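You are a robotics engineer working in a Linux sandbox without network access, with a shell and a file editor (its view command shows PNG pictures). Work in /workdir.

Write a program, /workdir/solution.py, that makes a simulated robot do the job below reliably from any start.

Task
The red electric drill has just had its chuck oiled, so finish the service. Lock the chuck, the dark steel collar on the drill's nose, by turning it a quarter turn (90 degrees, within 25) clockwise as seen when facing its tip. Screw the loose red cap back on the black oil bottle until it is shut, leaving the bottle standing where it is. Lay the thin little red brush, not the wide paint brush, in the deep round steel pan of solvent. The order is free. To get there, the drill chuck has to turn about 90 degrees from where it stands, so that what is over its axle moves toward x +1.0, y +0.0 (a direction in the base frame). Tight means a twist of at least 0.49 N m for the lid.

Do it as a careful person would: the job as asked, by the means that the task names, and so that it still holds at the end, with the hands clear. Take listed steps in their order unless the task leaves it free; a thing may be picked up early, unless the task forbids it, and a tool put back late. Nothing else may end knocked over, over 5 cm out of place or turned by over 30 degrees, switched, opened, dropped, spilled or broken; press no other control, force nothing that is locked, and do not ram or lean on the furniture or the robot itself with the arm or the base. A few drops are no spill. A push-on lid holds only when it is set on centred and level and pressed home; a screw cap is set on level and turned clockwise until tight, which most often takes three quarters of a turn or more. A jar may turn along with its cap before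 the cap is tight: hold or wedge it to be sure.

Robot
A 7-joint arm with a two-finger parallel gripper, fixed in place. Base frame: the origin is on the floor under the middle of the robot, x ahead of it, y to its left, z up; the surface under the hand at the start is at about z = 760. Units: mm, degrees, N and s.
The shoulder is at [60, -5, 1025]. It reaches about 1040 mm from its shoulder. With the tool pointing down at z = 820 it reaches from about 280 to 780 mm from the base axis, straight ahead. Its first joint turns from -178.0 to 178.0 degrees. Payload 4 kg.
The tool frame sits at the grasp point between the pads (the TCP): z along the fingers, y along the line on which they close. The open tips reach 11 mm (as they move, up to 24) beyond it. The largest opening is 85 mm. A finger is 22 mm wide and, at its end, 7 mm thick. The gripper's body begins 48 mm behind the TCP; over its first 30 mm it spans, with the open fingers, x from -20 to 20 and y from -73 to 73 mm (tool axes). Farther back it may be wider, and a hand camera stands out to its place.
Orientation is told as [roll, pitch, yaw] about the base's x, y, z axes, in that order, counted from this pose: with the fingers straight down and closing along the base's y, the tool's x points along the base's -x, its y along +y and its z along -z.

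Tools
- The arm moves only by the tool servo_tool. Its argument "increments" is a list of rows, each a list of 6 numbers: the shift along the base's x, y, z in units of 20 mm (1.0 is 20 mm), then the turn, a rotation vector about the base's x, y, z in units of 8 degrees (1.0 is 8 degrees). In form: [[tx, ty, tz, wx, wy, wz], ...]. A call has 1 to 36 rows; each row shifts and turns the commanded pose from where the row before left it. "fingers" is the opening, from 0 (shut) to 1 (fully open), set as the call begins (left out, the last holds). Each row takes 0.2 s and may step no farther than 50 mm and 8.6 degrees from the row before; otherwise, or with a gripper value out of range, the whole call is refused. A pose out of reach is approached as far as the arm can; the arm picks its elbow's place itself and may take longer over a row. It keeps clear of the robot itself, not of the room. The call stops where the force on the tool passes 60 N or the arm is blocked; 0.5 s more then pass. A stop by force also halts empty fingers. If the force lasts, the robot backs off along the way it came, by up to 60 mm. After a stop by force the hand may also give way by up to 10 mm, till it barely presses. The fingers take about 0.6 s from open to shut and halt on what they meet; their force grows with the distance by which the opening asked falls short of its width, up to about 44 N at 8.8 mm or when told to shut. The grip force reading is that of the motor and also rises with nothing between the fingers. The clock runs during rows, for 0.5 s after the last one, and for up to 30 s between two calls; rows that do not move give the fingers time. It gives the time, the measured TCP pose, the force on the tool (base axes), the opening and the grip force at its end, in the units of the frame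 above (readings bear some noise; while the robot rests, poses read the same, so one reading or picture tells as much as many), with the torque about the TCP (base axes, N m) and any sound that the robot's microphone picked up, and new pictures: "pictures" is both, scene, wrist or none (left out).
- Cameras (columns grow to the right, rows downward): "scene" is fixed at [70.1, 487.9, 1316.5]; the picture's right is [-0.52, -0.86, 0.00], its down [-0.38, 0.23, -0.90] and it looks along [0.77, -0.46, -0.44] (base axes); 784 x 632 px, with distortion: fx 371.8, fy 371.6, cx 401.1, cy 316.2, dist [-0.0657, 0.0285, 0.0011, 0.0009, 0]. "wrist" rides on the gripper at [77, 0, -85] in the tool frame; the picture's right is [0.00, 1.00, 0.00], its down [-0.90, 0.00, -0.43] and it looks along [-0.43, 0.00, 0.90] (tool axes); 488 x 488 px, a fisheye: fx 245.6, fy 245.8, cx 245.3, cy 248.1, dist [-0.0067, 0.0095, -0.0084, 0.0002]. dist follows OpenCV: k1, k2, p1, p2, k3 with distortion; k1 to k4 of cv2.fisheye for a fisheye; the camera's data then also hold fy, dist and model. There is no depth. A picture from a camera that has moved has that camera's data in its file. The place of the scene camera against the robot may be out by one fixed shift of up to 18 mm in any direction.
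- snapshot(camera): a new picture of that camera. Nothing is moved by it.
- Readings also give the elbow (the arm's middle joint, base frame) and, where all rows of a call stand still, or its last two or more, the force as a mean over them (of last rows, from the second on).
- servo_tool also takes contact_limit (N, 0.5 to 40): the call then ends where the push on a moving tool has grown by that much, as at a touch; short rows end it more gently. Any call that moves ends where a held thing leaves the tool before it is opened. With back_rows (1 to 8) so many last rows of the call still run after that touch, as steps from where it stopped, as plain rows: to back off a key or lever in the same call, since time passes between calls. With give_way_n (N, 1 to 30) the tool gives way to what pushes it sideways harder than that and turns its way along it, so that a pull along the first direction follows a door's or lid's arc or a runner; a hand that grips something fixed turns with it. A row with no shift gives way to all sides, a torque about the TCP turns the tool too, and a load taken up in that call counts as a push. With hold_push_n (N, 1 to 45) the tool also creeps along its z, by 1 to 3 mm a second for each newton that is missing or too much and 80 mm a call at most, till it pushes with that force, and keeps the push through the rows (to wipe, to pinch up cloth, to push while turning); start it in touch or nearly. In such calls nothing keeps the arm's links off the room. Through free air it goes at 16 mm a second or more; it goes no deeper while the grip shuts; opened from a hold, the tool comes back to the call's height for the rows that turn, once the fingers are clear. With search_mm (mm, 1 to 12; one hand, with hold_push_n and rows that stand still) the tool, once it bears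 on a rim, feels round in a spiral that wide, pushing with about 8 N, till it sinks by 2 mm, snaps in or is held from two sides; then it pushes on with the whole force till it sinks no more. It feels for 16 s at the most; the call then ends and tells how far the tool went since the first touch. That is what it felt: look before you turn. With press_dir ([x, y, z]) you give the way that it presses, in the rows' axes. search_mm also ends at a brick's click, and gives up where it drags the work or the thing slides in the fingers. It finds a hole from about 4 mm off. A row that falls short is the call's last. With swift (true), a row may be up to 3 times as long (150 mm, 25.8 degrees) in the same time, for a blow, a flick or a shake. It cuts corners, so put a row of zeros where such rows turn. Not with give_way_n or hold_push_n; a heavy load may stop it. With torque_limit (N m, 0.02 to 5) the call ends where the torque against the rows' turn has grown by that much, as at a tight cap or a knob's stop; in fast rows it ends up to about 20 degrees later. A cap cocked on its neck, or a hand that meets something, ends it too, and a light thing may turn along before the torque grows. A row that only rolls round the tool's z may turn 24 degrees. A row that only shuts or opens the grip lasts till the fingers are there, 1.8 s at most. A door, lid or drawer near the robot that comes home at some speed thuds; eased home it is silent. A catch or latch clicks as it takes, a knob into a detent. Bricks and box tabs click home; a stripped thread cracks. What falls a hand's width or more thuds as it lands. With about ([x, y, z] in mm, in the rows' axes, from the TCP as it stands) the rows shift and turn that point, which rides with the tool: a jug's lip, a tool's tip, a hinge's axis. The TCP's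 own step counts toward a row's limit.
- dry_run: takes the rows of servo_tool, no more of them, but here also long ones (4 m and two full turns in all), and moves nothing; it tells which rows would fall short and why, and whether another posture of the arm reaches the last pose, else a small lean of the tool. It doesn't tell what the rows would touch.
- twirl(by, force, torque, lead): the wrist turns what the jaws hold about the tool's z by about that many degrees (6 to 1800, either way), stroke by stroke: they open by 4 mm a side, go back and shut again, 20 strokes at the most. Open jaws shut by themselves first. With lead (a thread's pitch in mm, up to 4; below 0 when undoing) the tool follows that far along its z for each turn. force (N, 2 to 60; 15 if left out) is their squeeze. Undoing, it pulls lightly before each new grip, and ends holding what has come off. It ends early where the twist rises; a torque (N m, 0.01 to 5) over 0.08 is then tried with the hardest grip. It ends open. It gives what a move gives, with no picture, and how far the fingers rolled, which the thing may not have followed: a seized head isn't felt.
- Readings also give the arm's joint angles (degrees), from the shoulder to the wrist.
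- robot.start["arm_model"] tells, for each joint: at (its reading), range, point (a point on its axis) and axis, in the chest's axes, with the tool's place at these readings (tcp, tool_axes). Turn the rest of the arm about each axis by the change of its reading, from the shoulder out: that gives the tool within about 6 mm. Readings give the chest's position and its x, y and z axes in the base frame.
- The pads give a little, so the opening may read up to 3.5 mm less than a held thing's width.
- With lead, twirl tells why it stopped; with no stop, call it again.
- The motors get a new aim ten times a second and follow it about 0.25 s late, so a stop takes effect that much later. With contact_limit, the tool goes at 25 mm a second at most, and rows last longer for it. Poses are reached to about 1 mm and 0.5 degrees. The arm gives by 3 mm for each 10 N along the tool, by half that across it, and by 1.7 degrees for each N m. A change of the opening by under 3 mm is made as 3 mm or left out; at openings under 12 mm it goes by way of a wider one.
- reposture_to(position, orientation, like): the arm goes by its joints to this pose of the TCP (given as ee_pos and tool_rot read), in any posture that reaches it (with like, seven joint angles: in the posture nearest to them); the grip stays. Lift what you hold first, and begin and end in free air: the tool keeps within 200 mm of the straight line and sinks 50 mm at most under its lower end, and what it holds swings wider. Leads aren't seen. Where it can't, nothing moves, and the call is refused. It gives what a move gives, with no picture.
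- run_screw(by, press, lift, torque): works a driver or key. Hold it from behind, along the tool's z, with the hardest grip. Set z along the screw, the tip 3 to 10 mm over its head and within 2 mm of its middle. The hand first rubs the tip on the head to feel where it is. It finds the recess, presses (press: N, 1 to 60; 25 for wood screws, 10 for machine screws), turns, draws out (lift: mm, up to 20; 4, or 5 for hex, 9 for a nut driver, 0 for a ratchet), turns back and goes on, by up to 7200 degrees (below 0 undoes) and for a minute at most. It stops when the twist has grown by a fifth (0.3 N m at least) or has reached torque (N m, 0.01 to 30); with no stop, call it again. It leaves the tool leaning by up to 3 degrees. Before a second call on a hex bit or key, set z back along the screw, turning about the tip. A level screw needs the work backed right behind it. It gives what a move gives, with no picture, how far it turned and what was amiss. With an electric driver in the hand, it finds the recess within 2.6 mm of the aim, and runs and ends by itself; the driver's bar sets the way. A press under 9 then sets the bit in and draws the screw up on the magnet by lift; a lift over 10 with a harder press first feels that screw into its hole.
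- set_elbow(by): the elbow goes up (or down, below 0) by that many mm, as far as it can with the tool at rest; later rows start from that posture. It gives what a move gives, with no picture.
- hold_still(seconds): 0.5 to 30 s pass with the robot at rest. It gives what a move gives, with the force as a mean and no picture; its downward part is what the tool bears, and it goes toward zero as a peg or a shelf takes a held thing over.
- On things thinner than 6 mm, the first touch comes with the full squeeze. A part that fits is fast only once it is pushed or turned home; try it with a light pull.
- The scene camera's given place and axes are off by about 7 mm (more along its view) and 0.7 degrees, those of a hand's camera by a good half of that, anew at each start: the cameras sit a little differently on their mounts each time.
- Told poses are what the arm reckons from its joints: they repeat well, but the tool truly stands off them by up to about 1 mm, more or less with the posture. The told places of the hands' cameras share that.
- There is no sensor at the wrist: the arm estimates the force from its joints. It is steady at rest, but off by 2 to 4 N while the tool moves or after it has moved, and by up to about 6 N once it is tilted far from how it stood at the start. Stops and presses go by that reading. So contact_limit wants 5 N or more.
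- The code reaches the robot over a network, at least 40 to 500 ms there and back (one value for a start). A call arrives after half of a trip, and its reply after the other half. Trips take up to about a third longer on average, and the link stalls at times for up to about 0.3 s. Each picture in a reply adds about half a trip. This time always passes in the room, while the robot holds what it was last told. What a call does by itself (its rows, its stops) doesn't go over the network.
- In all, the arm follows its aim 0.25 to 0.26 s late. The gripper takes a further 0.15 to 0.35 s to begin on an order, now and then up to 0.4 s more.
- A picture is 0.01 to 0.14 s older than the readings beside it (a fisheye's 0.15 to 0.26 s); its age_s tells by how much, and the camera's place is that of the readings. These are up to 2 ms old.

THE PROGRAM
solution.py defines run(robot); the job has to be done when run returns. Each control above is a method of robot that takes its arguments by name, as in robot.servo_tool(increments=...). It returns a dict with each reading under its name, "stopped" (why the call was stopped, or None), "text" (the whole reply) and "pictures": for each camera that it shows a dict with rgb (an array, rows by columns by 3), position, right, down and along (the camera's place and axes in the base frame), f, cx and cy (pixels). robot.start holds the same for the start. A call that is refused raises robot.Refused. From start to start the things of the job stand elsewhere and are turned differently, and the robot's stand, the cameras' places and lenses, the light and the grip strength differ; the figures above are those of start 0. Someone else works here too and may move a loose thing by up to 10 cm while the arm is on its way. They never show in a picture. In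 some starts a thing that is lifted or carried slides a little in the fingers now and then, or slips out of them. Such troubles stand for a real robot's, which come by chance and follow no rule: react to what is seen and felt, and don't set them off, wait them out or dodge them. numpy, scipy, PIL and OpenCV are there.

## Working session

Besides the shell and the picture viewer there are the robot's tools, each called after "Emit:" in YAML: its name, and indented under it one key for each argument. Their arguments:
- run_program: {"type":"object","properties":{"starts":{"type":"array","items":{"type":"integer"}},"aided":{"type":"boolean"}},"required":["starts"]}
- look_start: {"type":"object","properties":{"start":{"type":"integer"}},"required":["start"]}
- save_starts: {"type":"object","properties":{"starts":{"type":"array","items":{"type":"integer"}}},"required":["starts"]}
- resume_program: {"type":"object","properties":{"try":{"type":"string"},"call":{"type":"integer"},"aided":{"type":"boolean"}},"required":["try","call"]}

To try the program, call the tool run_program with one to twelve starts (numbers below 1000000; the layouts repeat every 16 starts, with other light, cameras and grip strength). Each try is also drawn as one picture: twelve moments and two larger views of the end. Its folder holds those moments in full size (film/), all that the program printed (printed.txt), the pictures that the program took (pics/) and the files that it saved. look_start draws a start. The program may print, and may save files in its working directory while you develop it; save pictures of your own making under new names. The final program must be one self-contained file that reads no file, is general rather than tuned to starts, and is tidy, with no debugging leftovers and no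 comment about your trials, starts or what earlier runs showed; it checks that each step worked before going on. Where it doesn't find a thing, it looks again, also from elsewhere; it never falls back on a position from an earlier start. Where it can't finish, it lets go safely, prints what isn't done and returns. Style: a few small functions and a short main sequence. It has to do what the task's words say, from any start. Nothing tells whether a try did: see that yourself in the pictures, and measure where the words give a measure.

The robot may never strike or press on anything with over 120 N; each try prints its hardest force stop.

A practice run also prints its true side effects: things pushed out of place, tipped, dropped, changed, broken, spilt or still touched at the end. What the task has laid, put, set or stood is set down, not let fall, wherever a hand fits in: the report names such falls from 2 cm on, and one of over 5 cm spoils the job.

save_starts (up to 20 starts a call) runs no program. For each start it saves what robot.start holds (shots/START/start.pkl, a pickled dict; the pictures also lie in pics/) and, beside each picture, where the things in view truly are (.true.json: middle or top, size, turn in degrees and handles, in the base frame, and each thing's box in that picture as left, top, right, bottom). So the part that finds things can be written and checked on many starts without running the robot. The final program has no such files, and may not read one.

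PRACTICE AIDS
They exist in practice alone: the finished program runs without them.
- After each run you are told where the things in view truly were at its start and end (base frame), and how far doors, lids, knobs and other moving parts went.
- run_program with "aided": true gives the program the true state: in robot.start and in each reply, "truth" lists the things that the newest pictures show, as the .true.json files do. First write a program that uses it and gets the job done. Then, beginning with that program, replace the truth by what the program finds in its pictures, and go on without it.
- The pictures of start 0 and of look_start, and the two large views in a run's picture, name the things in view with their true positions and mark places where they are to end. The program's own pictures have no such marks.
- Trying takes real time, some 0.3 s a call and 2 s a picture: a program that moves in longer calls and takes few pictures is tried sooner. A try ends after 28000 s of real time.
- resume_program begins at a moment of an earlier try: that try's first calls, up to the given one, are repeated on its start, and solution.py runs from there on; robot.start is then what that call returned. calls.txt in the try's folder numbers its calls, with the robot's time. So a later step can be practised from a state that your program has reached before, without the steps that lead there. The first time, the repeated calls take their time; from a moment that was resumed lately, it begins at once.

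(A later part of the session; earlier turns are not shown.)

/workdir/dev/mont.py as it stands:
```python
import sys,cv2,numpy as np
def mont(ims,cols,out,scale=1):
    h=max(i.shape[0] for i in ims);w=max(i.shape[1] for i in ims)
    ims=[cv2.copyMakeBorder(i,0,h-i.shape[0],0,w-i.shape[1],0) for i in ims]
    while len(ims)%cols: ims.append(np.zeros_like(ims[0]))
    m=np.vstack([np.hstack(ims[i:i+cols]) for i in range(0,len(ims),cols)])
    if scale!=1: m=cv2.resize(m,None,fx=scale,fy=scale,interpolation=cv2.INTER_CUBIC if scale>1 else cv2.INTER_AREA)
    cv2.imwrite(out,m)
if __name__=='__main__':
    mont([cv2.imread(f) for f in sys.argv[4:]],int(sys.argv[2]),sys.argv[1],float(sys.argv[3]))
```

```bash
cd /workdir/dev && cat build.sh && cat head.py arm.py camera.py fit.py
```

```text
#!/bin/bash
# build.sh [final]
cd /workdir/dev
cat head.py arm.py camera.py fit.py find.py bench.py tasks.py > /tmp/all.py
if [ "$1" = final ]; then grep -v '^\s*LOG(' /tmp/all.py > ../solution.py; else cat /tmp/all.py debug.py $EXTRA > ../solution.py; fi
python3 -m py_compile ../solution.py && wc -l ../solution.py
"""Finish the drill service: brush into the solvent, cap on the oil bottle, chuck locked.

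Units are mm, degrees, N and N m, in the robot's base frame. Everything is found
with the wrist camera, whose mounting is first calibrated on the grain of the bench.
"""
from collections import namedtuple

import cv2
import numpy as np
from scipy.optimize import differential_evolution, least_squares, minimize
from scipy.spatial.transform import Rotation

UP = np.array([0.0, 0.0, 1.0])
TOOL_DOWN = np.diag([-1.0, 1.0, -1.0])
SHOULDER = np.array([60.0, 0.0, 1025.0])
WRIST_BACK = 310.0          # from the TCP back to the wrist joint
WRIST_REACH = 722.0         # from the shoulder to the wrist joint, elbow still bent
FULL_OPENING = 85.0
BENCH_Z = 760.0             # first guess, measured anew at each start
TRAVEL = 275.0              # TCP height over the bench that clears the bottle
LOW_TRAVEL = 130.0          # and one that clears everything else
WORK_AREA = (230, -520), (900, 700)

# Poses for looking over the bench: TCP (its height counted from the bench), yaw and lean.
SURVEY = [((520, 120, 340), -15, (0, 0, 0)), ((480, 30, 340), -90, (25, 0, 0)),
          ((440, 330, 370), -140, (0, 0, 0)), ((460, 100, 380), -175, (0, -22, 0)),
          ((480, -160, 370), -200, (0, 0, 0)), ((520, 220, 340), -270, (-20, 0, 0))]

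CAP_RADIUS, CAP_HEIGHT = 19.75, 22.0
CAP_HOLD = 25.5             # from the TCP down to the rim of a cap that is held
NECK_RADIUS, NECK_HEIGHT = 16.6, 211.0
CAP_SEAT = 204.0            # height of the cap's rim when it sits on the neck
PAN_RADIUS, PAN_HEIGHT = 118.0, 76.0
CHUCK_HEIGHT = 33.0
CHUCK_OPENING = 52.0


class Trouble(Exception):
    """A step did not work out; it may be tried again after a fresh look."""


# ---------------------------------------------------------------- geometry

def turn(rotvec):
    return Rotation.from_rotvec(rotvec, degrees=True).as_matrix()


def heading(angle):
    return np.array([np.cos(np.radians(angle)), np.sin(np.radians(angle)), 0.0])


def bearing(v):
    return float(np.degrees(np.arctan2(v[1], v[0])))


def wrap(angle, period=360.0):
    return (angle + period / 2) % period - period / 2


def at(xy, z):
    return np.array([xy[0], xy[1], z], float)


class Pose:
    """A tool pose: turned by yaw from pointing down, then leant by a rotation vector."""

    def __init__(self, p, yaw, lean=(0.0, 0.0, 0.0)):
        self.p, self.yaw, self.lean = np.array(p, float), float(yaw), np.array(lean, float)
        self.R = turn(self.lean) @ turn(UP * self.yaw) @ TOOL_DOWN

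    @staticmethod
    def of(p, R, yaw_hint):
        """The pose with these tool axes; of its equal yaws, the one nearest to the hint."""
        axis = np.cross(R[:, 2], UP)
        lean = axis / max(np.linalg.norm(axis), 1e-9) * np.degrees(np.arccos(min(-R[2, 2], 1.0)))
        return Pose(p, yaw_hint + wrap(bearing(-(turn(-lean) @ R)[:, 0]) - yaw_hint), lean)

    def turned(self, rotvec, about):
        return Pose.of(about + turn(rotvec) @ (self.p - about), turn(rotvec) @ self.R, self.yaw + rotvec[2])

    def moved(self, shift):
        return Pose(self.p + shift, self.yaw, self.lean)

    def backed(self, distance):
        return self.moved(-self.R[:, 2] * distance)

    def towards(self, other, part):
        return Pose(self.p + (other.p - self.p) * part, self.yaw + (other.yaw - self.yaw) * part,
                    self.lean + (other.lean - self.lean) * part)

    def stretch(self):
        return np.linalg.norm(self.backed(WRIST_BACK).p - SHOULDER)

    def within_reach(self):
        """The same pose, leant towards the robot by as much as the arm's length requires."""
        pose, axis = self, heading(bearing(self.p - SHOULDER) - 90)
        for extra in range(1, 60):
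            if pose.stretch() <= WRIST_REACH:
                break
            pose = Pose(self.p, self.yaw, self.lean + axis * extra)
        return pose


def middle_yaw(p):
    """The yaw at which the last joint is in the middle of its range."""
    return bearing(p - SHOULDER) - 180


def wrist_yaw(p, yaw):
    """The yaw equal to the given one that lies within the last joint's range at p."""
    return middle_yaw(p) + wrap(yaw - middle_yaw(p))


def apart(a, b):
    """The level distance between two points."""
    return float(np.hypot(a[0] - b[0], a[1] - b[1]))


# ---------------------------------------------------------------- arm

class Arm:
    """The robot's controls in terms of absolute poses."""

    def __init__(self, robot):
        self.robot = robot
        self.read(robot.start)

    def read(self, reply):
        self.reply = reply
        self.width = reply["width"]
        p = np.array(reply["ee_pos"], float)
        R = Rotation.from_euler("xyz", reply["tool_rot"], degrees=True).as_matrix() @ TOOL_DOWN
        self.pose = Pose.of(p, R, middle_yaw(p) + reply["joint angles"][6])
        return reply

    def servo(self, rows, **options):
        """Run rows of [shift in mm, turn in degrees]; tell why they were stopped, if they were."""
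        rows = (np.array(rows, float) / [20, 20, 20, 8, 8, 8]).tolist()
        for first in range(0, len(rows), 36):
            reply = self.read(self.robot.servo_tool(increments=rows[first:first + 36], **options))
            if reply["stopped"]:
                return reply["stopped"]
        return None

    def rest(self, rows=1, **options):
        return self.servo(np.zeros((rows, 6)), **options)

    def follow(self, *poses, step=35.0, **options):
        """Go through the poses in straight lines; tell why the move was stopped, if it was."""
        rows, last = [], self.pose
        for pose in poses:
            angle = abs(pose.yaw - last.yaw) + np.linalg.norm(pose.lean - last.lean)
            count = int(max(np.linalg.norm(pose.p - last.p) / step, angle / 8)) + 1
            way = [last.towards(pose, k / count) for k in range(count + 1)]
            rows += [np.r_[b.p - a.p, Rotation.from_matrix(b.R @ a.R.T).as_rotvec(degrees=True)]
                     for a, b in zip(way, way[1:])]
            last = pose
        return self.servo(rows, **options)

    def move(self, *poses, **options):
        stopped = self.follow(*poses, **options)
        if stopped:
            raise Trouble("a move was cut short: " + stopped)

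    def settle(self, pose, within=0.5):
        """Take out what is left of the servo's error at a pose that is almost reached."""
        for _ in range(5):
            askew = np.degrees(np.linalg.norm(self.pose.R - pose.R)) / np.sqrt(2)
            if np.linalg.norm(pose.p - self.pose.p) < within and askew < 0.6 * within:
                return
            self.move(pose, step=10)

    def grip(self, opening):
        self.rest(fingers=min(opening / FULL_OPENING, 1.0))

    def picture(self, camera="wrist"):
        self.rest()
        return self.robot.snapshot(camera=camera)["pictures"][camera]


# ---------------------------------------------------------------- camera

def sample(image, uv):
    """Bilinear look-up of an image at an array of pixel positions."""
    flat = np.asarray(uv, np.float32).reshape(-1, uv.shape[-2], 2)
    values = cv2.remap(image, flat, None, cv2.INTER_LINEAR, borderMode=cv2.BORDER_CONSTANT)
    return values.reshape(uv.shape[:-1] + image.shape[2:])


class View:
    """A picture of the wrist camera, with the camera's pose corrected for its mounting."""

    def __init__(self, picture, tool, opening, mount):
        self.tool, self.opening = tool, opening
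        self.focal = np.array([picture["f"], picture["fy"]])
        self.centre = np.array([picture["cx"], picture["cy"]])
        self.dist = np.array(picture["dist"], float)
        axes = np.array([picture["right"], picture["down"], picture["along"]], float).T
        self.told = np.array(picture["position"], float), Rotation.from_matrix(axes).as_matrix()
        self.remount(mount)
        self.free = self.past_the_hand(picture["rgb"].shape)
        rgb = cv2.GaussianBlur(picture["rgb"].astype(np.float32), (0, 0), 0.6)
        grey = np.median(rgb[self.free > 0], axis=0)
        self.colour = rgb / grey.astype(np.float32)
        r, g, b = cv2.split(self.colour)
        self.light = np.log((r + g + b) / 3 + 0.08)
        self.red = (r - np.maximum(g, b)) / (r + 0.15)
        self.yellow = (np.minimum(r, g) - b) / (g + 0.15)

    def remount(self, mount):
        """Apply a shift and a turn, both in the camera's own axes, to its told pose."""
        eye, axes = self.told
        self.eye, self.axes = eye + axes @ mount[:3], axes @ turn(mount[3:6])

    def bend(self, angle):
        return 1 + np.polyval(self.dist[::-1], angle ** 2) * angle ** 2

    def project(self, points):
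        q = (points - self.eye) @ self.axes
        off = np.hypot(q[..., 0], q[..., 1]) + 1e-9
        angle = np.minimum(np.arctan2(off, q[..., 2]), 1.5)
        return q[..., :2] * (angle * self.bend(angle) / off)[..., None] * self.focal + self.centre

    def rays(self, uv):
        m = (uv - self.centre) / self.focal
        angle = off = np.hypot(m[..., 0], m[..., 1]) + 1e-9
        for _ in range(4):
            angle = off / self.bend(angle)
        return np.concatenate([m * (np.sin(angle) / off)[..., None], np.cos(angle)[..., None]], -1) @ self.axes.T

    def on_plane(self, uv, z):
        rays = self.rays(uv)
        return self.eye + rays * ((z - self.eye[2]) / rays[..., 2])[..., None]

    def past_the_hand(self, shape):
        """Mask of the pixels that show the room, and not the gripper or the lens's rim."""
        rays = self.rays(np.dstack(np.meshgrid(np.arange(shape[1]), np.arange(shape[0]))))
        in_lens = rays @ self.axes[:, 2] > np.cos(np.radians(61))
        eye, rays = (self.eye - self.tool.p) @ self.tool.R, rays @ self.tool.R
        front = eye + rays * ((14 - eye[0]) / np.minimum(rays[..., 0], -1e-6))[..., None]
        back = eye + rays * ((-14 - eye[0]) / np.minimum(rays[..., 0], -1e-6))[..., None]
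        beyond = front[..., 2] > finger_reach(self.opening) + 6
        between = (np.abs(back[..., 1]) < self.opening / 2 - 4) & (front[..., 2] > -26)
        return (in_lens & (beyond | between)).astype(np.float32)


def finger_reach(opening):
    """How far the finger tips reach beyond the TCP."""
    return 24 - 13 * (min(max(opening, 0), FULL_OPENING) / FULL_OPENING) ** 2.6


class Grid:
    """A level raster onto which pictures are mapped."""

    def __init__(self, low, high, cell, z):
        self.low, self.cell, self.z = np.array(low, float), cell, z
        x, y = np.meshgrid(np.arange(low[0], high[0], cell), np.arange(low[1], high[1], cell))
        self.points = np.dstack([x, y, np.full_like(x, z)]).astype(float)

    def map(self, view, image):
        return sample(image, view.project(self.points))

    def place(self, cells):
        xy = self.low + np.asarray(cells, float) * self.cell
        return np.concatenate([xy, np.full(xy.shape[:-1] + (1,), self.z)], -1)


def grain(view, grid):
    """The bench's grain as seen from straight above, and where it is seen well."""
    light = grid.map(view, view.light)
    steep = (view.eye[2] - grid.z) / np.linalg.norm(grid.points - view.eye, axis=2) > 0.6
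    plain = (grid.map(view, view.free) > 0.99) & steep & (grid.map(view, view.red) < 0.2) & (light > -0.9)
    detail = cv2.GaussianBlur(light, (0, 0), 1.0) - cv2.GaussianBlur(light, (0, 0), 5.0)
    return np.tanh(detail * 8), cv2.blur(plain.astype(np.float32), (31, 31)) > 0.97


def match_grain(first, second, search, half=14):
    """Pairs of cells at which two maps of the grain show the same spot."""
    both = (first[1] & second[1]).astype(np.uint8)
    edge = half + search
    both[:edge] = both[-edge:] = both[:, :edge] = both[:, -edge:] = 0
    corners = cv2.goodFeaturesToTrack(first[0], 90, 0.01, 14, mask=both, blockSize=15)
    pairs = []
    for x, y in ([] if corners is None else corners[:, 0].astype(int)):
        fit = cv2.matchTemplate(second[0][y - edge:y + edge + 1, x - edge:x + edge + 1],
                                first[0][y - half:y + half + 1, x - half:x + half + 1], cv2.TM_CCOEFF_NORMED)
        _, best, _, (i, j) = cv2.minMaxLoc(fit)
        if best > 0.6 and 0 < i < 2 * search and 0 < j < 2 * search:
            sub = [(a - c) / (2 * (a - 2 * b + c) - 1e-9) for a, b, c in (fit[j, i - 1:i + 2], fit[j - 1:j + 2, i])]
            pairs.append([[x, y], [x + i - search + sub[0], y + j - search + sub[1]]])
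    return np.reshape(pairs, (-1, 2, 2))


def calibrate(views, bench):
    """The camera's mounting error and the bench's height that make all views of the grain agree."""
    start = np.r_[np.zeros(6), bench]
    best, spread = start, np.array([3, 3, 7, 0.4, 0.4, 0.4, 20])
    for search in (16, 4):
        grid = Grid(WORK_AREA[0], WORK_AREA[1], 1.6, best[6])
        maps = [grain(view, grid) for view in views]
        ties = []
        for i, a in enumerate(views):
            for j, b in enumerate(views[:i]):
                spots = grid.place(match_grain(maps[i], maps[j], search))
                ties.append((a, a.project(spots[:, 0]), b, b.project(spots[:, 1])))

        def gaps(x):
            for view in views:
                view.remount(x)
            return np.vstack([a.on_plane(u, x[6]) - b.on_plane(v, x[6]) for a, u, b, v in ties])[:, :2]

        for scale in (4.0, 0.7):
            best = least_squares(lambda x: np.r_[gaps(x).ravel(), (x - start) / spread], best,
                                 loss="cauchy", f_scale=scale, x_scale=spread).x
        agreeing = int(np.sum(np.linalg.norm(gaps(best), axis=1) < 1.5))
    return best[:6], best[6], agreeing


# ---------------------------------------------------------------- fitting outlines

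def rings(*sections, count=32):
    """Points on level sections, each given as (height, half length, half width, squareness)."""
    angle = np.linspace(0, 2 * np.pi, count, endpoint=False)
    c, s = np.cos(angle), np.sin(angle)
    return np.vstack([np.c_[a * np.sign(c) * np.abs(c) ** (2 / n), b * np.sign(s) * np.abs(s) ** (2 / n), 0 * c + z]
                      for z, a, b, n in sections])


def lathe(*profile):
    """Points on a round body along z, given as (height, radius) pairs."""
    return rings(*[(z, r, r, 2) for z, r in profile])


def placed(points, origin, yaw=0.0):
    c, s = np.cos(np.radians(yaw)), np.sin(np.radians(yaw))
    return points @ np.array([[c, s, 0], [-s, c, 0], [0, 0, 1]]) + origin


def edge_steps(view, image, points, gap, count=96):
    """How the image changes, going outwards, along the convex outline of some points, and where that is seen."""
    hull = cv2.convexHull(view.project(points).astype(np.float32))[:, 0]
    sides = np.roll(hull, -1, axis=0) - hull
    lengths = np.linalg.norm(sides, axis=1) + 1e-6
    ends = np.cumsum(lengths)
    way = (np.arange(count) + 0.5) / count * ends[-1]
    k = np.searchsorted(ends, way)
    along = sides[k] / lengths[k, None]
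    spots = hull[k] + along * (way - ends[k] + lengths[k])[:, None]
    outward = along[:, ::-1] * [1, -1]
    probes = spots + np.array([-gap, -gap / 2, gap / 2, gap])[:, None, None] * outward
    values = sample(image, probes)
    return (values[2] + values[3] - values[0] - values[1]) / 2, sample(view.free, probes).min(axis=0)


def darker_inside(view, points, gap):
    steps, seen = edge_steps(view, view.light, points, gap)
    return np.mean(np.tanh(steps * 1.5) * seen)


def redder_inside(view, points, gap):
    steps, seen = edge_steps(view, view.red, points, gap)
    return np.mean(np.tanh(-steps * 2) * seen)


def any_edge(view, points, gap):
    light, seen = edge_steps(view, view.light, points, gap)
    yellow, _ = edge_steps(view, view.yellow, points, gap)
    return np.mean(np.tanh(2 * np.hypot(light, 1.5 * yellow)) * seen)


def best_fit(score, guess, doubt):
    """The parameters within some doubt of a guess with the best score(parameters, gap), and that score."""
    guess, doubt = np.array(guess, float), np.array(doubt, float)
    x = differential_evolution(lambda y: -score(y, 4.0), list(zip(guess - doubt, guess + doubt)), popsize=12,
                               maxiter=25, tol=0.02, seed=0, polish=False).x
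    result = minimize(lambda y: -score(y, 1.5), x, method="Nelder-Mead",
                      options=dict(initial_simplex=np.vstack([x, x + np.eye(len(x))]), xatol=0.05, fatol=1e-4))
    return result.x, -result.fun
```

```bash
cd /workdir/dev && cat find.py bench.py
```

```text
# ---------------------------------------------------------------- finding things

def strip(x0, x1, y0, y1):
    return lambda x, y: (x0 <= x) & (x <= x1) & (y0 <= abs(y)) & (abs(y) <= y1)


def band(r0, r1):
    return lambda x, y: (r0 <= np.hypot(x, y)) & (np.hypot(x, y) <= r1)


def lying(points, height):
    """A round body laid on its side, with its axis along x."""
    return points[:, ::-1] + UP * height


Place = namedtuple("Place", "p yaw")

# pattern: (colour, height, region, weight) as seen from above, tried at each of the yaws
# doubt: how far off in x, y and yaw the pattern's match may be
# outlines: (kind of edge, points) for the exact fit
# least: the scores of pattern and outlines under which the thing counts as not found
# solids: (from x, to x, half width, corner radius, height) to keep the hand away from
Kind = namedtuple("Kind", "name pattern yaws doubt outlines least solids")

CAP_SHAPE = lathe((0, CAP_RADIUS), (CAP_HEIGHT, CAP_RADIUS))
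NECK_SHAPE = lathe((0, NECK_RADIUS))
BRUSH_HEAD = lying(lathe((60, 7), (101, 8)), 5)

CAP = Kind(
    "cap",
    [("red", 11, band(0, 16), 1), ("red", 11, band(32, 44), -3)],
    [0], (8, 8, 1), [(redder_inside, CAP_SHAPE)], (0.45, 0.17), [(-20, 20, 20, 20, CAP_HEIGHT)])
BRUSH = Kind(
    "brush",
    [("red", 5, strip(-60, 60, 0, 4), 1), ("red", 5, strip(-60, 60, 13, 22), -3)],
    range(0, 180, 6), (8, 8, 6), [(redder_inside, lying(lathe((-60, 5), (60, 5)), 5))], (0.25, 0.1),
    [(-101, 101, 8, 0, 10)])
PAN = Kind(
    "pan",
    [("yellow", 31, band(0, 90), 1), ("yellow", 31, band(110, 135), -1)],
    [0], (20, 20, 1), [(any_edge, lathe((PAN_HEIGHT, PAN_RADIUS)))], (0.2, 0.2),
    [(-120, 120, 120, 120, PAN_HEIGHT)])
BOTTLE = Kind(
    "bottle",
    [("dark", z, strip(-50, 50, 0, 22), 0.25) for z in (15, 80, 145)]
    + [("dark", 205, band(0, 16), 0.25), ("dark", 145, band(85, 115), -0.5), ("yellow", 80, band(0, 30), -1)],
    range(0, 180, 15), (25, 25, 90),
    [(darker_inside, rings((0, 58, 27, 4.5), (152, 58, 27, 4.5), (NECK_HEIGHT, NECK_RADIUS, NECK_RADIUS, 2)))],
    (0.3, 0.17), [(-59, 59, 29, 18, 170), (-42, 42, 25, 20, 195), (-20, 20, 20, 20, 228)])
CHUCK = Kind(
    "chuck",
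    [("red", 33, strip(50, 210, 0, 38), 1), ("red", 33, strip(-40, 34, 0, 60), -1),
     ("red", 33, strip(40, 105, 42, 65), -1), ("dark", 33, strip(-25, 38, 0, 13), 0.3)],
    range(0, 360, 8), (30, 30, 15),
    [(darker_inside, lying(lathe((-36, 3), (-17, 15.6), (-10, 18), (12, 17), (40, 21)), CHUCK_HEIGHT)),
     (redder_inside, lying(lathe((47, 27), (80, 30), (108, 38), (204, 38)), CHUCK_HEIGHT))],
    (0.45, 0.08), [(42, 100, 30, 0, 62), (100, 206, 42, 0, 67), (130, 200, 145, 0, 55)])
KINDS = [BOTTLE, CAP, CHUCK, PAN, BRUSH]


def colour_map(views, grid, colour):
    """How much of a colour the views agree to see in each cell of a grid."""
    total, weight = 0.0, 0.3
    for view in views:
        image = {"red": (view.red - 0.12) / 0.25, "yellow": (view.yellow - 0.04) / 0.1,
                 "dark": (-view.light - 0.3) / 0.5}[colour]
        uv = view.project(grid.points)
        steep = (view.eye[2] - grid.z) / np.linalg.norm(grid.points - view.eye, axis=2) > 0.3
        seen = sample(view.free, uv) * steep
        total, weight = total + sample(np.clip(image, 0, 1), uv) * seen, weight + seen
    return (total / weight).astype(np.float32)


def search(kind, views, floor, area, cell=3.0, span=72):
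    """The score, x, y and yaw of the best match of a thing's colour pattern in an area."""
    low, high = np.array(area[0]) - cell * span, np.array(area[1]) + cell * span
    maps = {(colour, z): colour_map(views, Grid(low, high, cell, floor + z), colour)
            for colour, z, _, _ in kind.pattern}
    x, y = np.meshgrid(*[np.arange(-span, span + 1) * cell] * 2)
    best = []
    for yaw in kind.yaws:
        c, s, _ = heading(yaw)
        match = 0.0
        for colour, z, region, weight in kind.pattern:
            mask = region(c * x + s * y, c * y - s * x).astype(np.float32)
            match = match + weight * cv2.matchTemplate(maps[colour, z], mask, cv2.TM_CCORR) / mask.sum()
        _, peak, _, cells = cv2.minMaxLoc(match)
        best.append((peak, *(np.array(area[0]) + np.array(cells) * cell), yaw))
    return max(best)


def outline_score(outlines, views, origin, yaw=0.0, gap=1.5):
    return np.mean([edge(view, placed(points, origin, yaw), gap) for view in views for edge, points in outlines])


def locate(kind, views, floor, area):
    """The place of a thing as some views show it, or None."""
    match, *guess = search(kind, views, floor, area)
    fit, score = best_fit(lambda q, gap: outline_score(kind.outlines, views, at(q, floor), q[2], gap),
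                          guess, kind.doubt)
    LOG("locate", kind.name, len(views), np.round(fit, 1), round(match, 2), round(score, 2))
    return Place(at(fit, floor), fit[2]) if match > kind.least[0] and score > kind.least[1] else None


def around(p, radius):
    return p[:2] - radius, p[:2] + radius


# ---------------------------------------------------------------- the work bench

def hand_points(opening):
    """Points on the outside of the hand and the wrist, in the tool frame."""
    half = opening / 2
    knuckle = 63 + 10 * opening / FULL_OPENING
    side = [(11, half + 8, finger_reach(opening)), (11, half + 14, -8), (20, half + 33, -32),
            (20, knuckle, -48), (20, knuckle, -78)]
    fingers = [np.linspace(a, b, 4) * [i, j, 1] for a, b in zip(side, side[1:]) for i in (-1, 0, 1) for j in (-1, 1)]
    cameras = [[x, y, z] for x in (-58, -35, 40, 60, 80, 103) for y in (-35, 0, 35) for z in (-66, -105)]
    module = [[87, y, z] for y in (-45, 0, 45) for z in (-123, -150)]
    return np.vstack(fingers + [cameras, module, lathe(*[(z, 45) for z in range(-300, -70, 22)])])


def distance_to(kind, place, points):
    """The least distance between some points and a thing."""
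    x, y, z = placed(points - place.p, 0.0, -place.yaw).T
    gaps = []
    for x0, x1, half, corner, top in kind.solids:
        dx, dy = np.abs(x - (x0 + x1) / 2) - (x1 - x0) / 2 + corner, np.abs(y) - half + corner
        level = np.hypot(np.maximum(dx, 0), np.maximum(dy, 0)) + np.minimum(np.maximum(dx, dy), 0) - corner
        gaps.append(np.where((level > 0) & (z > top), np.hypot(level, z - top), np.maximum(level, z - top)))
    return np.min(gaps)


class Bench:
    """The arm, and what is known about the things before it."""

    def __init__(self, robot):
        self.arm = Arm(robot)
        self.mount, self.floor = None, BENCH_Z
        self.places = {}
        self.taken_at = None
        self.bottle_yaw = None
        self.chuck_angle = 0.0

    def view(self):
        picture = self.arm.picture()
        return View(picture, self.arm.pose, self.arm.width, np.zeros(6) if self.mount is None else self.mount)

    def clearance(self, poses, opening, kinds):
        """The least distance between the hand in some poses and the things of some kinds."""
        hand = hand_points(opening)
        points = np.vstack([pose.p + hand @ pose.R.T for pose in poses])
        return min([distance_to(kind, self.places[kind.name], points) for kind in kinds if kind.name in self.places],
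                   default=np.inf)

    def travel(self, goal):
        """Go up, across and down; low where the way keeps well away from the bottle."""
        for height in (LOW_TRAVEL, TRAVEL):
            a, b = (Pose(at(end.p, max(end.p[2], self.floor + height)), end.yaw, end.lean).within_reach()
                    for end in (self.arm.pose, goal))
            way = [a.towards(b, part) for part in np.linspace(0, 1, 25)]
            wanted = min(100, self.clearance([self.arm.pose, goal], self.arm.width, [BOTTLE]) - 5)
            if BOTTLE.name in self.places and self.clearance(way, self.arm.width, [BOTTLE]) > wanted:
                break
        self.arm.move(a, b, goal.within_reach())

    def survey(self, shift=(0, 0)):
        """Look over the whole bench from several sides and note where the things are."""
        views = []
        for (x, y, z), yaw, lean in SURVEY:
            self.travel(Pose((x + shift[0], y + shift[1], self.floor + z), yaw, lean))
            views.append(self.view())
        if self.mount is None:
            mount, floor, agreeing = calibrate(views, self.floor)
            LOG("calibrated", mount.round(1), round(floor, 1), agreeing)
            if agreeing < 100:
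                return
            self.mount, self.floor = mount, floor
        found = {kind.name: locate(kind, views, self.floor, WORK_AREA) for kind in KINDS}
        self.places = {name: place for name, place in found.items() if place}

    def where(self, kind):
        """A thing's last known place; if there is none, search for it, also from other places."""
        for shift in ((0, 0), (-60, 140), (-40, -140)):
            if kind.name not in self.places:
                self.survey(shift)
        if kind.name not in self.places:
            raise Trouble(f"the {kind.name} is nowhere to be seen")
        return self.places[kind.name]

    def spot(self, kind, views):
        """Find a thing near its last known place in fresh views."""
        place = locate(kind, views, self.floor, around(self.places.pop(kind.name).p, 130))
        if not place:
            raise Trouble(f"the {kind.name} is not where it was")
        self.places[kind.name] = place
        return place

    def look_at(self, kind, vantage):
        """Look at a thing from the pose that vantage gives for its place, until that place holds."""
        place = self.where(kind)
        for _ in range(4):
            self.travel(vantage(place))
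            view = self.view()
            expected, place = place, self.spot(kind, [view])
            if apart(place.p, expected.p) < 8:
                return place, view
        raise Trouble(f"the {kind.name} does not stay in one place")

    def roomiest(self, options, opening, kinds):
        """Of some lists of poses, the one with most room on the way down and least strain on the wrist."""
        def merit(poses):
            way = [pose.moved(UP * rise) for pose in poses for rise in (0, 40, 90, 140)]
            strain = max(abs(pose.yaw - middle_yaw(pose.p)) for pose in poses)
            return (min(self.clearance(way, opening, kinds), 30) - 2 * max(strain - 150, 0)
                    - 0.02 * abs(poses[0].yaw - self.arm.pose.yaw))
        return max(options, key=merit)

    def lower(self, pose, beyond=0.0):
        """Go down to a pose, or a little beyond it, as far as nothing is in the way; tell the height left."""
        for _ in range(2):
            self.arm.follow(pose.moved(-UP * beyond), step=3, contact_limit=6)
            left = self.arm.pose.p[2] - pose.p[2]
            if left < 5:
                break
            self.arm.move(self.arm.pose.moved(UP * 3))
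        return left

    def clasp(self, kind, width):
        self.arm.grip(0)
        if abs(self.arm.width - width) > 3:
            raise Trouble(f"the fingers closed to {self.arm.width:.0f} mm and not on the {kind.name}")

    def let_go(self):
        """Set down what is carried where it was taken, open the fingers and back away."""
        arm = self.arm
        if self.taken_at and arm.width > 5:
            self.travel(self.taken_at.moved(UP * 30))
            self.lower(self.taken_at, beyond=5)
        self.taken_at = None
        arm.grip(arm.width + 14)
        if arm.pose.p[2] < self.floor + TRAVEL:
            arm.follow(arm.pose.backed(50).within_reach())
```

```bash
cd /workdir/dev && cat tasks.py debug.py data.py; ls; ls ../runs
```

```text
# ---------------------------------------------------------------- the cap

def over(bench, place, height, yaw, back=30.0):
    """A pose above a place, drawn back so that the fingers do not hide it."""
    return Pose(at(place.p, bench.floor + height) + heading(yaw) * back, yaw)


def inspect_bottle(bench, yaw=None):
    """The bottle's place, and the middle of the cap's rim if the cap is on it."""
    def vantage(place):
        return over(bench, place, TRAVEL + 15, middle_yaw(place.p) - 135 if yaw is None else yaw)

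    place, view = bench.look_at(BOTTLE, vantage)
    top = at(place.p, bench.floor + CAP_SEAT + CAP_HEIGHT)
    redness = np.median(sample(view.red, view.project(lathe((0, 6), (0, 12)) + top)))
    LOG("redness", round(float(redness), 2))
    return place, redness > 0.35


def find_neck(bench):
    """The middle of the bottle's mouth, measured from four sides."""
    place, views = bench.where(BOTTLE), []
    for roll in (-135, -45, 45, 135):
        bench.travel(over(bench, place, TRAVEL, middle_yaw(place.p) + roll))
        views.append(bench.view())
    place = bench.spot(BOTTLE, views)
    neck, score = best_fit(lambda q, gap: outline_score([(any_edge, NECK_SHAPE)], views, q, gap=gap),
                           place.p + UP * NECK_HEIGHT, (3, 3, 4))
    LOG("neck", neck.round(1), round(score, 2))
    if score < 0.25 or apart(neck, place.p) > 4:
        raise Trouble("the bottle's mouth is not seen clearly")
    return neck


def take_cap(bench):
    """Grip the cap twice, a quarter turn apart, which centres it under the wrist."""
    arm, opening = bench.arm, 62

    def grips(place):
        p = place.p + UP * CAP_HOLD
        options = [[Pose(p, middle_yaw(p) + roll), Pose(p, middle_yaw(p) + roll + 90)] for roll in range(-150, 61, 15)]
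        return bench.roomiest(options, opening, [BOTTLE, CHUCK, PAN, BRUSH])

    arm.grip(opening)
    place, _ = bench.look_at(CAP, lambda place: grips(place)[0].backed(75))
    first, second = grips(place)
    bench.travel(first.backed(30))
    if bench.lower(first) > 3:
        raise Trouble("something is in the way of the cap")
    arm.settle(first)
    bench.clasp(CAP, 2 * CAP_RADIUS)
    arm.grip(opening)
    arm.move(second)
    arm.settle(second, within=0.3)
    bench.clasp(CAP, 2 * CAP_RADIUS)
    bench.taken_at = second


def cap_in_hand(view):
    """How far the held cap's rim lies along the tool's x and z, and its tilt between the pads."""
    def score(q, gap):
        points = (CAP_SHAPE * [1, 1, -1]) @ turn([0, q[2], 0]).T + [q[0], 0, q[1]]
        return redder_inside(view, view.tool.p + points @ view.tool.R.T, gap)

    fit, quality = best_fit(score, (0, CAP_HOLD, 0), (10, 10, 20))
    LOG("in hand", fit.round(1), round(quality, 2))
    return fit


def seat_cap(bench, neck):
    """Set the held cap on the neck, feeling round for it if it meets the rim."""
    arm = bench.arm
    yaw = middle_yaw(neck) + 150
    bench.travel(over(bench, bench.where(BOTTLE), TRAVEL, yaw))
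    view = bench.view()
    cap_in_hand(view)
    if apart(bench.spot(BOTTLE, [view]).p, neck) > 5:
        neck = find_neck(bench)
    for shift in [np.zeros(3)] + [heading(angle) * radius for radius in (1.3, 2.6) for angle in range(0, 360, 60)]:
        seated = Pose(at(neck + shift, bench.floor + CAP_SEAT + CAP_HOLD), yaw)
        arm.move(seated.backed(26))
        arm.settle(seated.backed(26), within=0.3)
        left = bench.lower(seated, beyond=4)
        LOG("seat", shift.round(1), round(left, 1))
        if left < 8:
            bench.taken_at = None
            return
        arm.move(arm.pose.backed(8))
    raise Trouble("the cap does not go onto the neck")


def grip_cap(bench, neck, roll):
    arm = bench.arm
    pose = Pose(at(neck, bench.floor + CAP_SEAT + CAP_HOLD - 1), middle_yaw(neck) + roll)
    arm.grip(58)
    bench.travel(pose.backed(45))
    if bench.lower(pose) > 4:
        raise Trouble("something is in the way of the cap")
    arm.settle(pose)
    bench.clasp(CAP, 2 * CAP_RADIUS)


def screw(arm, angle, push, torque):
    """Turn clockwise while pressing the bottle to the bench; tell whether the torque was reached."""
    count = int(angle / 8) + 1
    arm.rest(5, hold_push_n=push)
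    stopped = arm.servo([[0, 0, 0, 0, 0, -angle / count]] * count, hold_push_n=push, torque_limit=torque)
    LOG("screw", angle, push, torque, stopped)
    if stopped and "torque" not in stopped:
        raise Trouble("screwing was cut short: " + stopped)
    if not stopped:
        arm.move(arm.pose.backed(0.3 * push))
    return bool(stopped)


def release_cap(bench):
    """Let go of the cap on the bottle, and turn the bottle back if it has turned along."""
    arm = bench.arm
    for _ in range(3):
        bench.let_go()
        place, capped = inspect_bottle(bench, arm.pose.yaw)
        if not capped:
            raise Trouble("the cap is not on the bottle")
        turned = wrap(place.yaw - bench.bottle_yaw, 180)
        LOG("bottle turned", round(turned, 1))
        if abs(turned) < 8:
            return place.p
        grip_cap(bench, place.p, turned / 2 + 60)
        arm.move(arm.pose.turned(UP * -turned, arm.pose.p))
    raise Trouble("the bottle does not turn back")


def shut_bottle(bench):
    arm = bench.arm
    place, capped = inspect_bottle(bench)
    if bench.bottle_yaw is None:
        bench.bottle_yaw = place.yaw
    if capped:
        grip_cap(bench, place.p, 150)
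    else:
        neck = find_neck(bench)
        take_cap(bench)
        cap_in_hand(bench.view())
        seat_cap(bench, neck)
    for _ in range(4):
        snug = screw(arm, 300, 20, 0.3)
        neck = release_cap(bench)
        if snug:
            break
        grip_cap(bench, neck, 150)
    for _ in range(8):
        grip_cap(bench, neck, 0)
        tight = screw(arm, 28, 26, 0.62)
        neck = release_cap(bench)
        if tight:
            return
    raise Trouble("the cap does not get tight")


# ---------------------------------------------------------------- the chuck

def chuck_pose(place, pitch, roll):
    """A grip on the chuck, leant towards the drill's body by pitch and rolled round its axle."""
    axle = heading(place.yaw)
    middle = place.p + UP * CHUCK_HEIGHT + axle * 4
    upright = Pose(middle, wrist_yaw(middle, place.yaw + 180), np.cross(UP, axle) * pitch)
    return upright.backed(10).turned(axle * roll, middle)


def plan_stroke(bench, place):
    """The pitch, first roll and sweep of a long stroke that is within reach and clear of the bottle."""
    def merit(stroke):
        pitch, first, sweep = stroke
        poses = [chuck_pose(place, pitch, first + sweep * part) for part in (0, 0.25, 0.5, 0.75, 1)]
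        way = [poses[2].backed(back).moved(UP * rise) for back, rise in ((60, 0), (130, 0), (130, 60))]
        room = bench.clearance(poses + way, CHUCK_OPENING, [BOTTLE, CHUCK, PAN])
        overreach = max(max(pose.stretch() for pose in poses + way[:1]) - WRIST_REACH, 0)
        return min(room, 18) - 5 * overreach + 0.2 * sweep - 0.1 * pitch - 0.01 * abs(first + sweep / 2)

    return max([(pitch, first, sweep) for pitch in (0, 4, 8, 11) for sweep in (45, 30, 18)
                for first in range(-35, 36 - sweep, 5)], key=merit)


def lock_chuck(bench):
    arm = bench.arm

    def vantage(place):
        pitch, first, sweep = plan_stroke(bench, place)
        return chuck_pose(place, pitch, first + sweep / 2).backed(130)

    arm.grip(CHUCK_OPENING)
    place, _ = bench.look_at(CHUCK, vantage)
    pitch, first, sweep = plan_stroke(bench, place)
    LOG("stroke", pitch, first, sweep)
    roll = first + sweep / 2

    def roll_to(goal, **options):
        rolls = np.linspace(roll, goal, int(abs(goal - roll) / 5) + 2)[1:]
        arm.move(*[chuck_pose(place, pitch, angle) for angle in rolls], **options)
        return goal

    arm.move(chuck_pose(place, pitch, roll).backed(45))
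    if bench.lower(chuck_pose(place, pitch, roll)) > 3:
        raise Trouble("something is in the way of the chuck")
    while bench.chuck_angle < 85:
        roll = roll_to(first)
        arm.settle(chuck_pose(place, pitch, roll))
        bench.clasp(CHUCK, 36)
        gripped = arm.pose.R
        try:
            roll = roll_to(first + min(sweep, 90 - bench.chuck_angle), torque_limit=0.6)
        finally:
            bench.chuck_angle += Rotation.from_matrix(arm.pose.R @ gripped.T).as_rotvec(degrees=True) @ heading(place.yaw)
        LOG("chuck", round(bench.chuck_angle, 1))
        arm.grip(CHUCK_OPENING)
    roll_to(first + sweep / 2)
    arm.move(vantage(place).within_reach())
    if apart(bench.spot(CHUCK, [bench.view()]).p, place.p) > 10:
        raise Trouble("the drill has shifted")


# ---------------------------------------------------------------- the brush

def pan_grip(bench, pan):
    """The pose over the middle of the pan's floor that leaves the hand most room."""
    p = pan.p + UP * 28
    options = [[Pose(p, middle_yaw(p) + roll)] for roll in range(-150, 151, 30)]
    return bench.roomiest(options, 30, [BOTTLE, CHUCK])[0]


def inspect_pan(bench):
    return bench.look_at(PAN, lambda pan: over(bench, pan, 150, pan_grip(bench, pan).yaw, back=40))


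def brush_in_pan(bench):
    pan, view = inspect_pan(bench)
    return locate(BRUSH, [view], bench.floor + 5, around(pan.p, 50)) is not None


def take_brush(bench):
    """Pinch the handle near the middle of the brush, with the finger tips just off the bench."""
    arm, opening = bench.arm, 32

    def grip(place):
        p = place.p + UP * finger_reach(opening)
        options = [[Pose(p, wrist_yaw(p, place.yaw + flip))] for flip in (0, 180)]
        return bench.roomiest(options, opening, [BOTTLE, CHUCK, PAN, CAP])[0]

    arm.grip(opening)
    place, view = bench.look_at(BRUSH, lambda place: grip(place).backed(110))
    head = max((place.yaw, place.yaw + 180), key=lambda yaw: outline_score([(any_edge, BRUSH_HEAD)], [view], place.p, yaw))
    pose = grip(Place(place.p + heading(head) * 20, head))
    LOG("brush grip", pose.p.round(1), round(head), round(bench.clearance([pose], opening, [BOTTLE, CHUCK, PAN, CAP])))
    bench.travel(pose.backed(20))
    arm.settle(pose.backed(20))
    if bench.lower(pose, beyond=8) > 5:
        raise Trouble("something is in the way of the brush")
    arm.move(arm.pose.backed(2.5))
    bench.clasp(BRUSH, 10)
    bench.taken_at = arm.pose


def soak_brush(bench):
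    arm = bench.arm
    if brush_in_pan(bench):
        return
    take_brush(bench)
    pan, _ = inspect_pan(bench)
    pose = pan_grip(bench, pan)
    bench.travel(pose.backed(35))
    if bench.lower(pose, beyond=8) > 10:
        raise Trouble("the brush does not get down to the pan's floor")
    bench.taken_at = None
    arm.move(arm.pose.backed(1.5))
    bench.let_go()
    if not brush_in_pan(bench):
        raise Trouble("the brush is not in the pan")


# ---------------------------------------------------------------- the job

def attempt(bench, step, tries=4):
    """Try a step until it has worked, with a fresh look over the bench after each trouble."""
    for _ in range(tries):
        try:
            step(bench)
            return True
        except (Trouble, bench.arm.robot.Refused) as trouble:
            print(f"{step.__name__}: {trouble}")
            LOG("TROUBLE", trouble)
            recover(bench)
    return False


def recover(bench):
    bench.places = {name: place for name, place in bench.places.items() if name != CAP.name}
    try:
        bench.let_go()
        bench.survey()
    except (Trouble, bench.arm.robot.Refused) as trouble:
        print(f"backing off: {trouble}")


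def run(robot):
    bench = Bench(robot)
    bench.arm.read(robot.reposture_to(position=[520, 120, 1100], orientation=[0, 0, -15],
                                      like=[15, 25, 0, 65, 0, 90, 150]))
    jobs = {"the bottle is not shut": shut_bottle, "the chuck is not locked": lock_chuck,
            "the brush is not in the pan": soak_brush}
    undone = [lack for lack, step in jobs.items() if not attempt(bench, step)]
    print("Not done: " + "; ".join(undone) if undone else "The service is finished.")


import pickle, time, traceback
_S = dict(t=0.0, f=None, meta=[], truth={})
def LOG(*a):
    _S["f"].write("%6.1f %s\n" % (_S["t"], " ".join(str(x) for x in a))); _S["f"].flush()
class _Spy:
    def __init__(self, robot): self._r = robot; self.start = robot.start; self.Refused = robot.Refused; self.n = 0; self.last = None
    def __getattr__(self, name):
        def call(**k):
            self.n += 1
            r = getattr(self._r, name)(**k)
            for t in r.get("truth", []) or []: _S["truth"][t["name"]] = t
            if name == "snapshot":
                pic = r["pictures"][k["camera"]]
                _S["meta"].append(dict(n=self.n, pic={a: b for a, b in pic.items() if a != "rgb"}, jpg=cv2.imencode(".png", pic["rgb"])[1], reply=self.last, truth=dict(_S["truth"])))
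                T = {t["name"]: t for t in r.get("truth", []) or []}
                LOG("  [%d] pic %d" % (self.n, len(_S["meta"]) - 1), *["%s%s/%s" % (n.split()[-1], [int(c) for c in T[n]["centre"]], T[n].get("yaw", T[n].get("now"))) for n in ("motor oil bottle", "lid", "drill chuck", "small grease brush", "parts wash pan") if n in T])
                return r
            self.last = {a: b for a, b in r.items() if a not in ("pictures", "truth")}
            _S["t"] = r["time_s"]
            o = {a: (round(b, 2) if isinstance(b, float) else b) for a, b in k.items() if a != "increments"}
            extra = r["text"].split("sound")[1][:60].replace("\n", " ") if "sound" in r["text"] else ""
            LOG("  [%d]" % self.n, len(k.get("increments", [])), o or "", "p", r["ee_pos"], r["tool_rot"], "F", r["contact_force"], "Tz", r["torque"][2], "w", r["width"], "g", r["gripper_force"], "j7", r["joint angles"][6], (r["stopped"] or "")[:70], extra)
            return r
        return call
_run = run
def run(robot):
    _S["f"] = open("log.txt", "w")
    try:
        _run(_Spy(robot))
    except Exception:
        LOG(traceback.format_exc()); raise
    finally:
        pickle.dump(_S["meta"], open("meta.pkl", "wb"))
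import pickle,glob,sys,time
sys.path.insert(0,'/workdir/dev')
from mont import mont
def src(*names): return "".join(open(f'/workdir/dev/{n}.py').read() for n in names)
def runs(pat='0[01]*'): return sorted(glob.glob(f'/workdir/runs/{pat}/shots.pkl'))
class R0: pass
def views(path,G,mount=None):
    import numpy as np
    out=[]
    for s in pickle.load(open(path,'rb')):
        r=R0();r.start=s['reply'];a=G['Arm'](r)
        v=G['View'](s['pic'],a.pose,a.width,np.zeros(6) if mount is None else mount);v.tag=s['tag'];v.truth=s['truth'];v.rgb=s['pic']['rgb'];v.reply=s['reply'];out.append(v)
    return out
def meta(run,G,which=None):
    import numpy as np, cv2, re
    log=open(f'/workdir/runs/{run}/log.txt').read()
    m=re.search(r'calibrated \[(.*?)\] ([\d.]+)',log); mount=np.array(m.group(1).split(),float); floor=float(m.group(2))
    out={}
    for i,s in enumerate(pickle.load(open(f'/workdir/runs/{run}/meta.pkl','rb'))):
        if which is not None and i not in which: continue
        r=R0();r.start=s['reply'];a=G['Arm'](r);pic=dict(s['pic'],rgb=cv2.imdecode(s['jpg'],1))
        v=G['View'](pic,a.pose,a.width,mount);v.truth=s['truth'];v.rgb=pic['rgb'];v.reply=s['reply'];v.floor=floor;out[i]=v
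    return out
def draw(im,v,points,col=(0,255,0),k=1):
    import numpy as np, cv2
    cv2.polylines(im,[cv2.convexHull((v.project(points)*k*16+(k-1)*8).astype(np.int32))],True,col,1,cv2.LINE_AA,4)
arm.py
base.py
bench.py
bench_bottle.py
build.sh
cal.pkl
cam.py
camera.py
collect.py
data.py
debug.py
e1.py
e2.py
e3.py
e4.py
e5.py
find.py
fit.py
head.py
mont.py
slides.py
tasks.py
x1.py
002_start1
003_start1
004_start1
005_start1
006_start1
007_start1
007_start17
007_start33
007_start49
007_start65
007_start81
008_start2
009_start7
010_start0
010_start1
010_start10
010_start11
010_start12
010_start13
010_start14
010_start15
010_start3
010_start5
010_start6
010_start9
011_start1
011_start14
012_start4
012_start8
```

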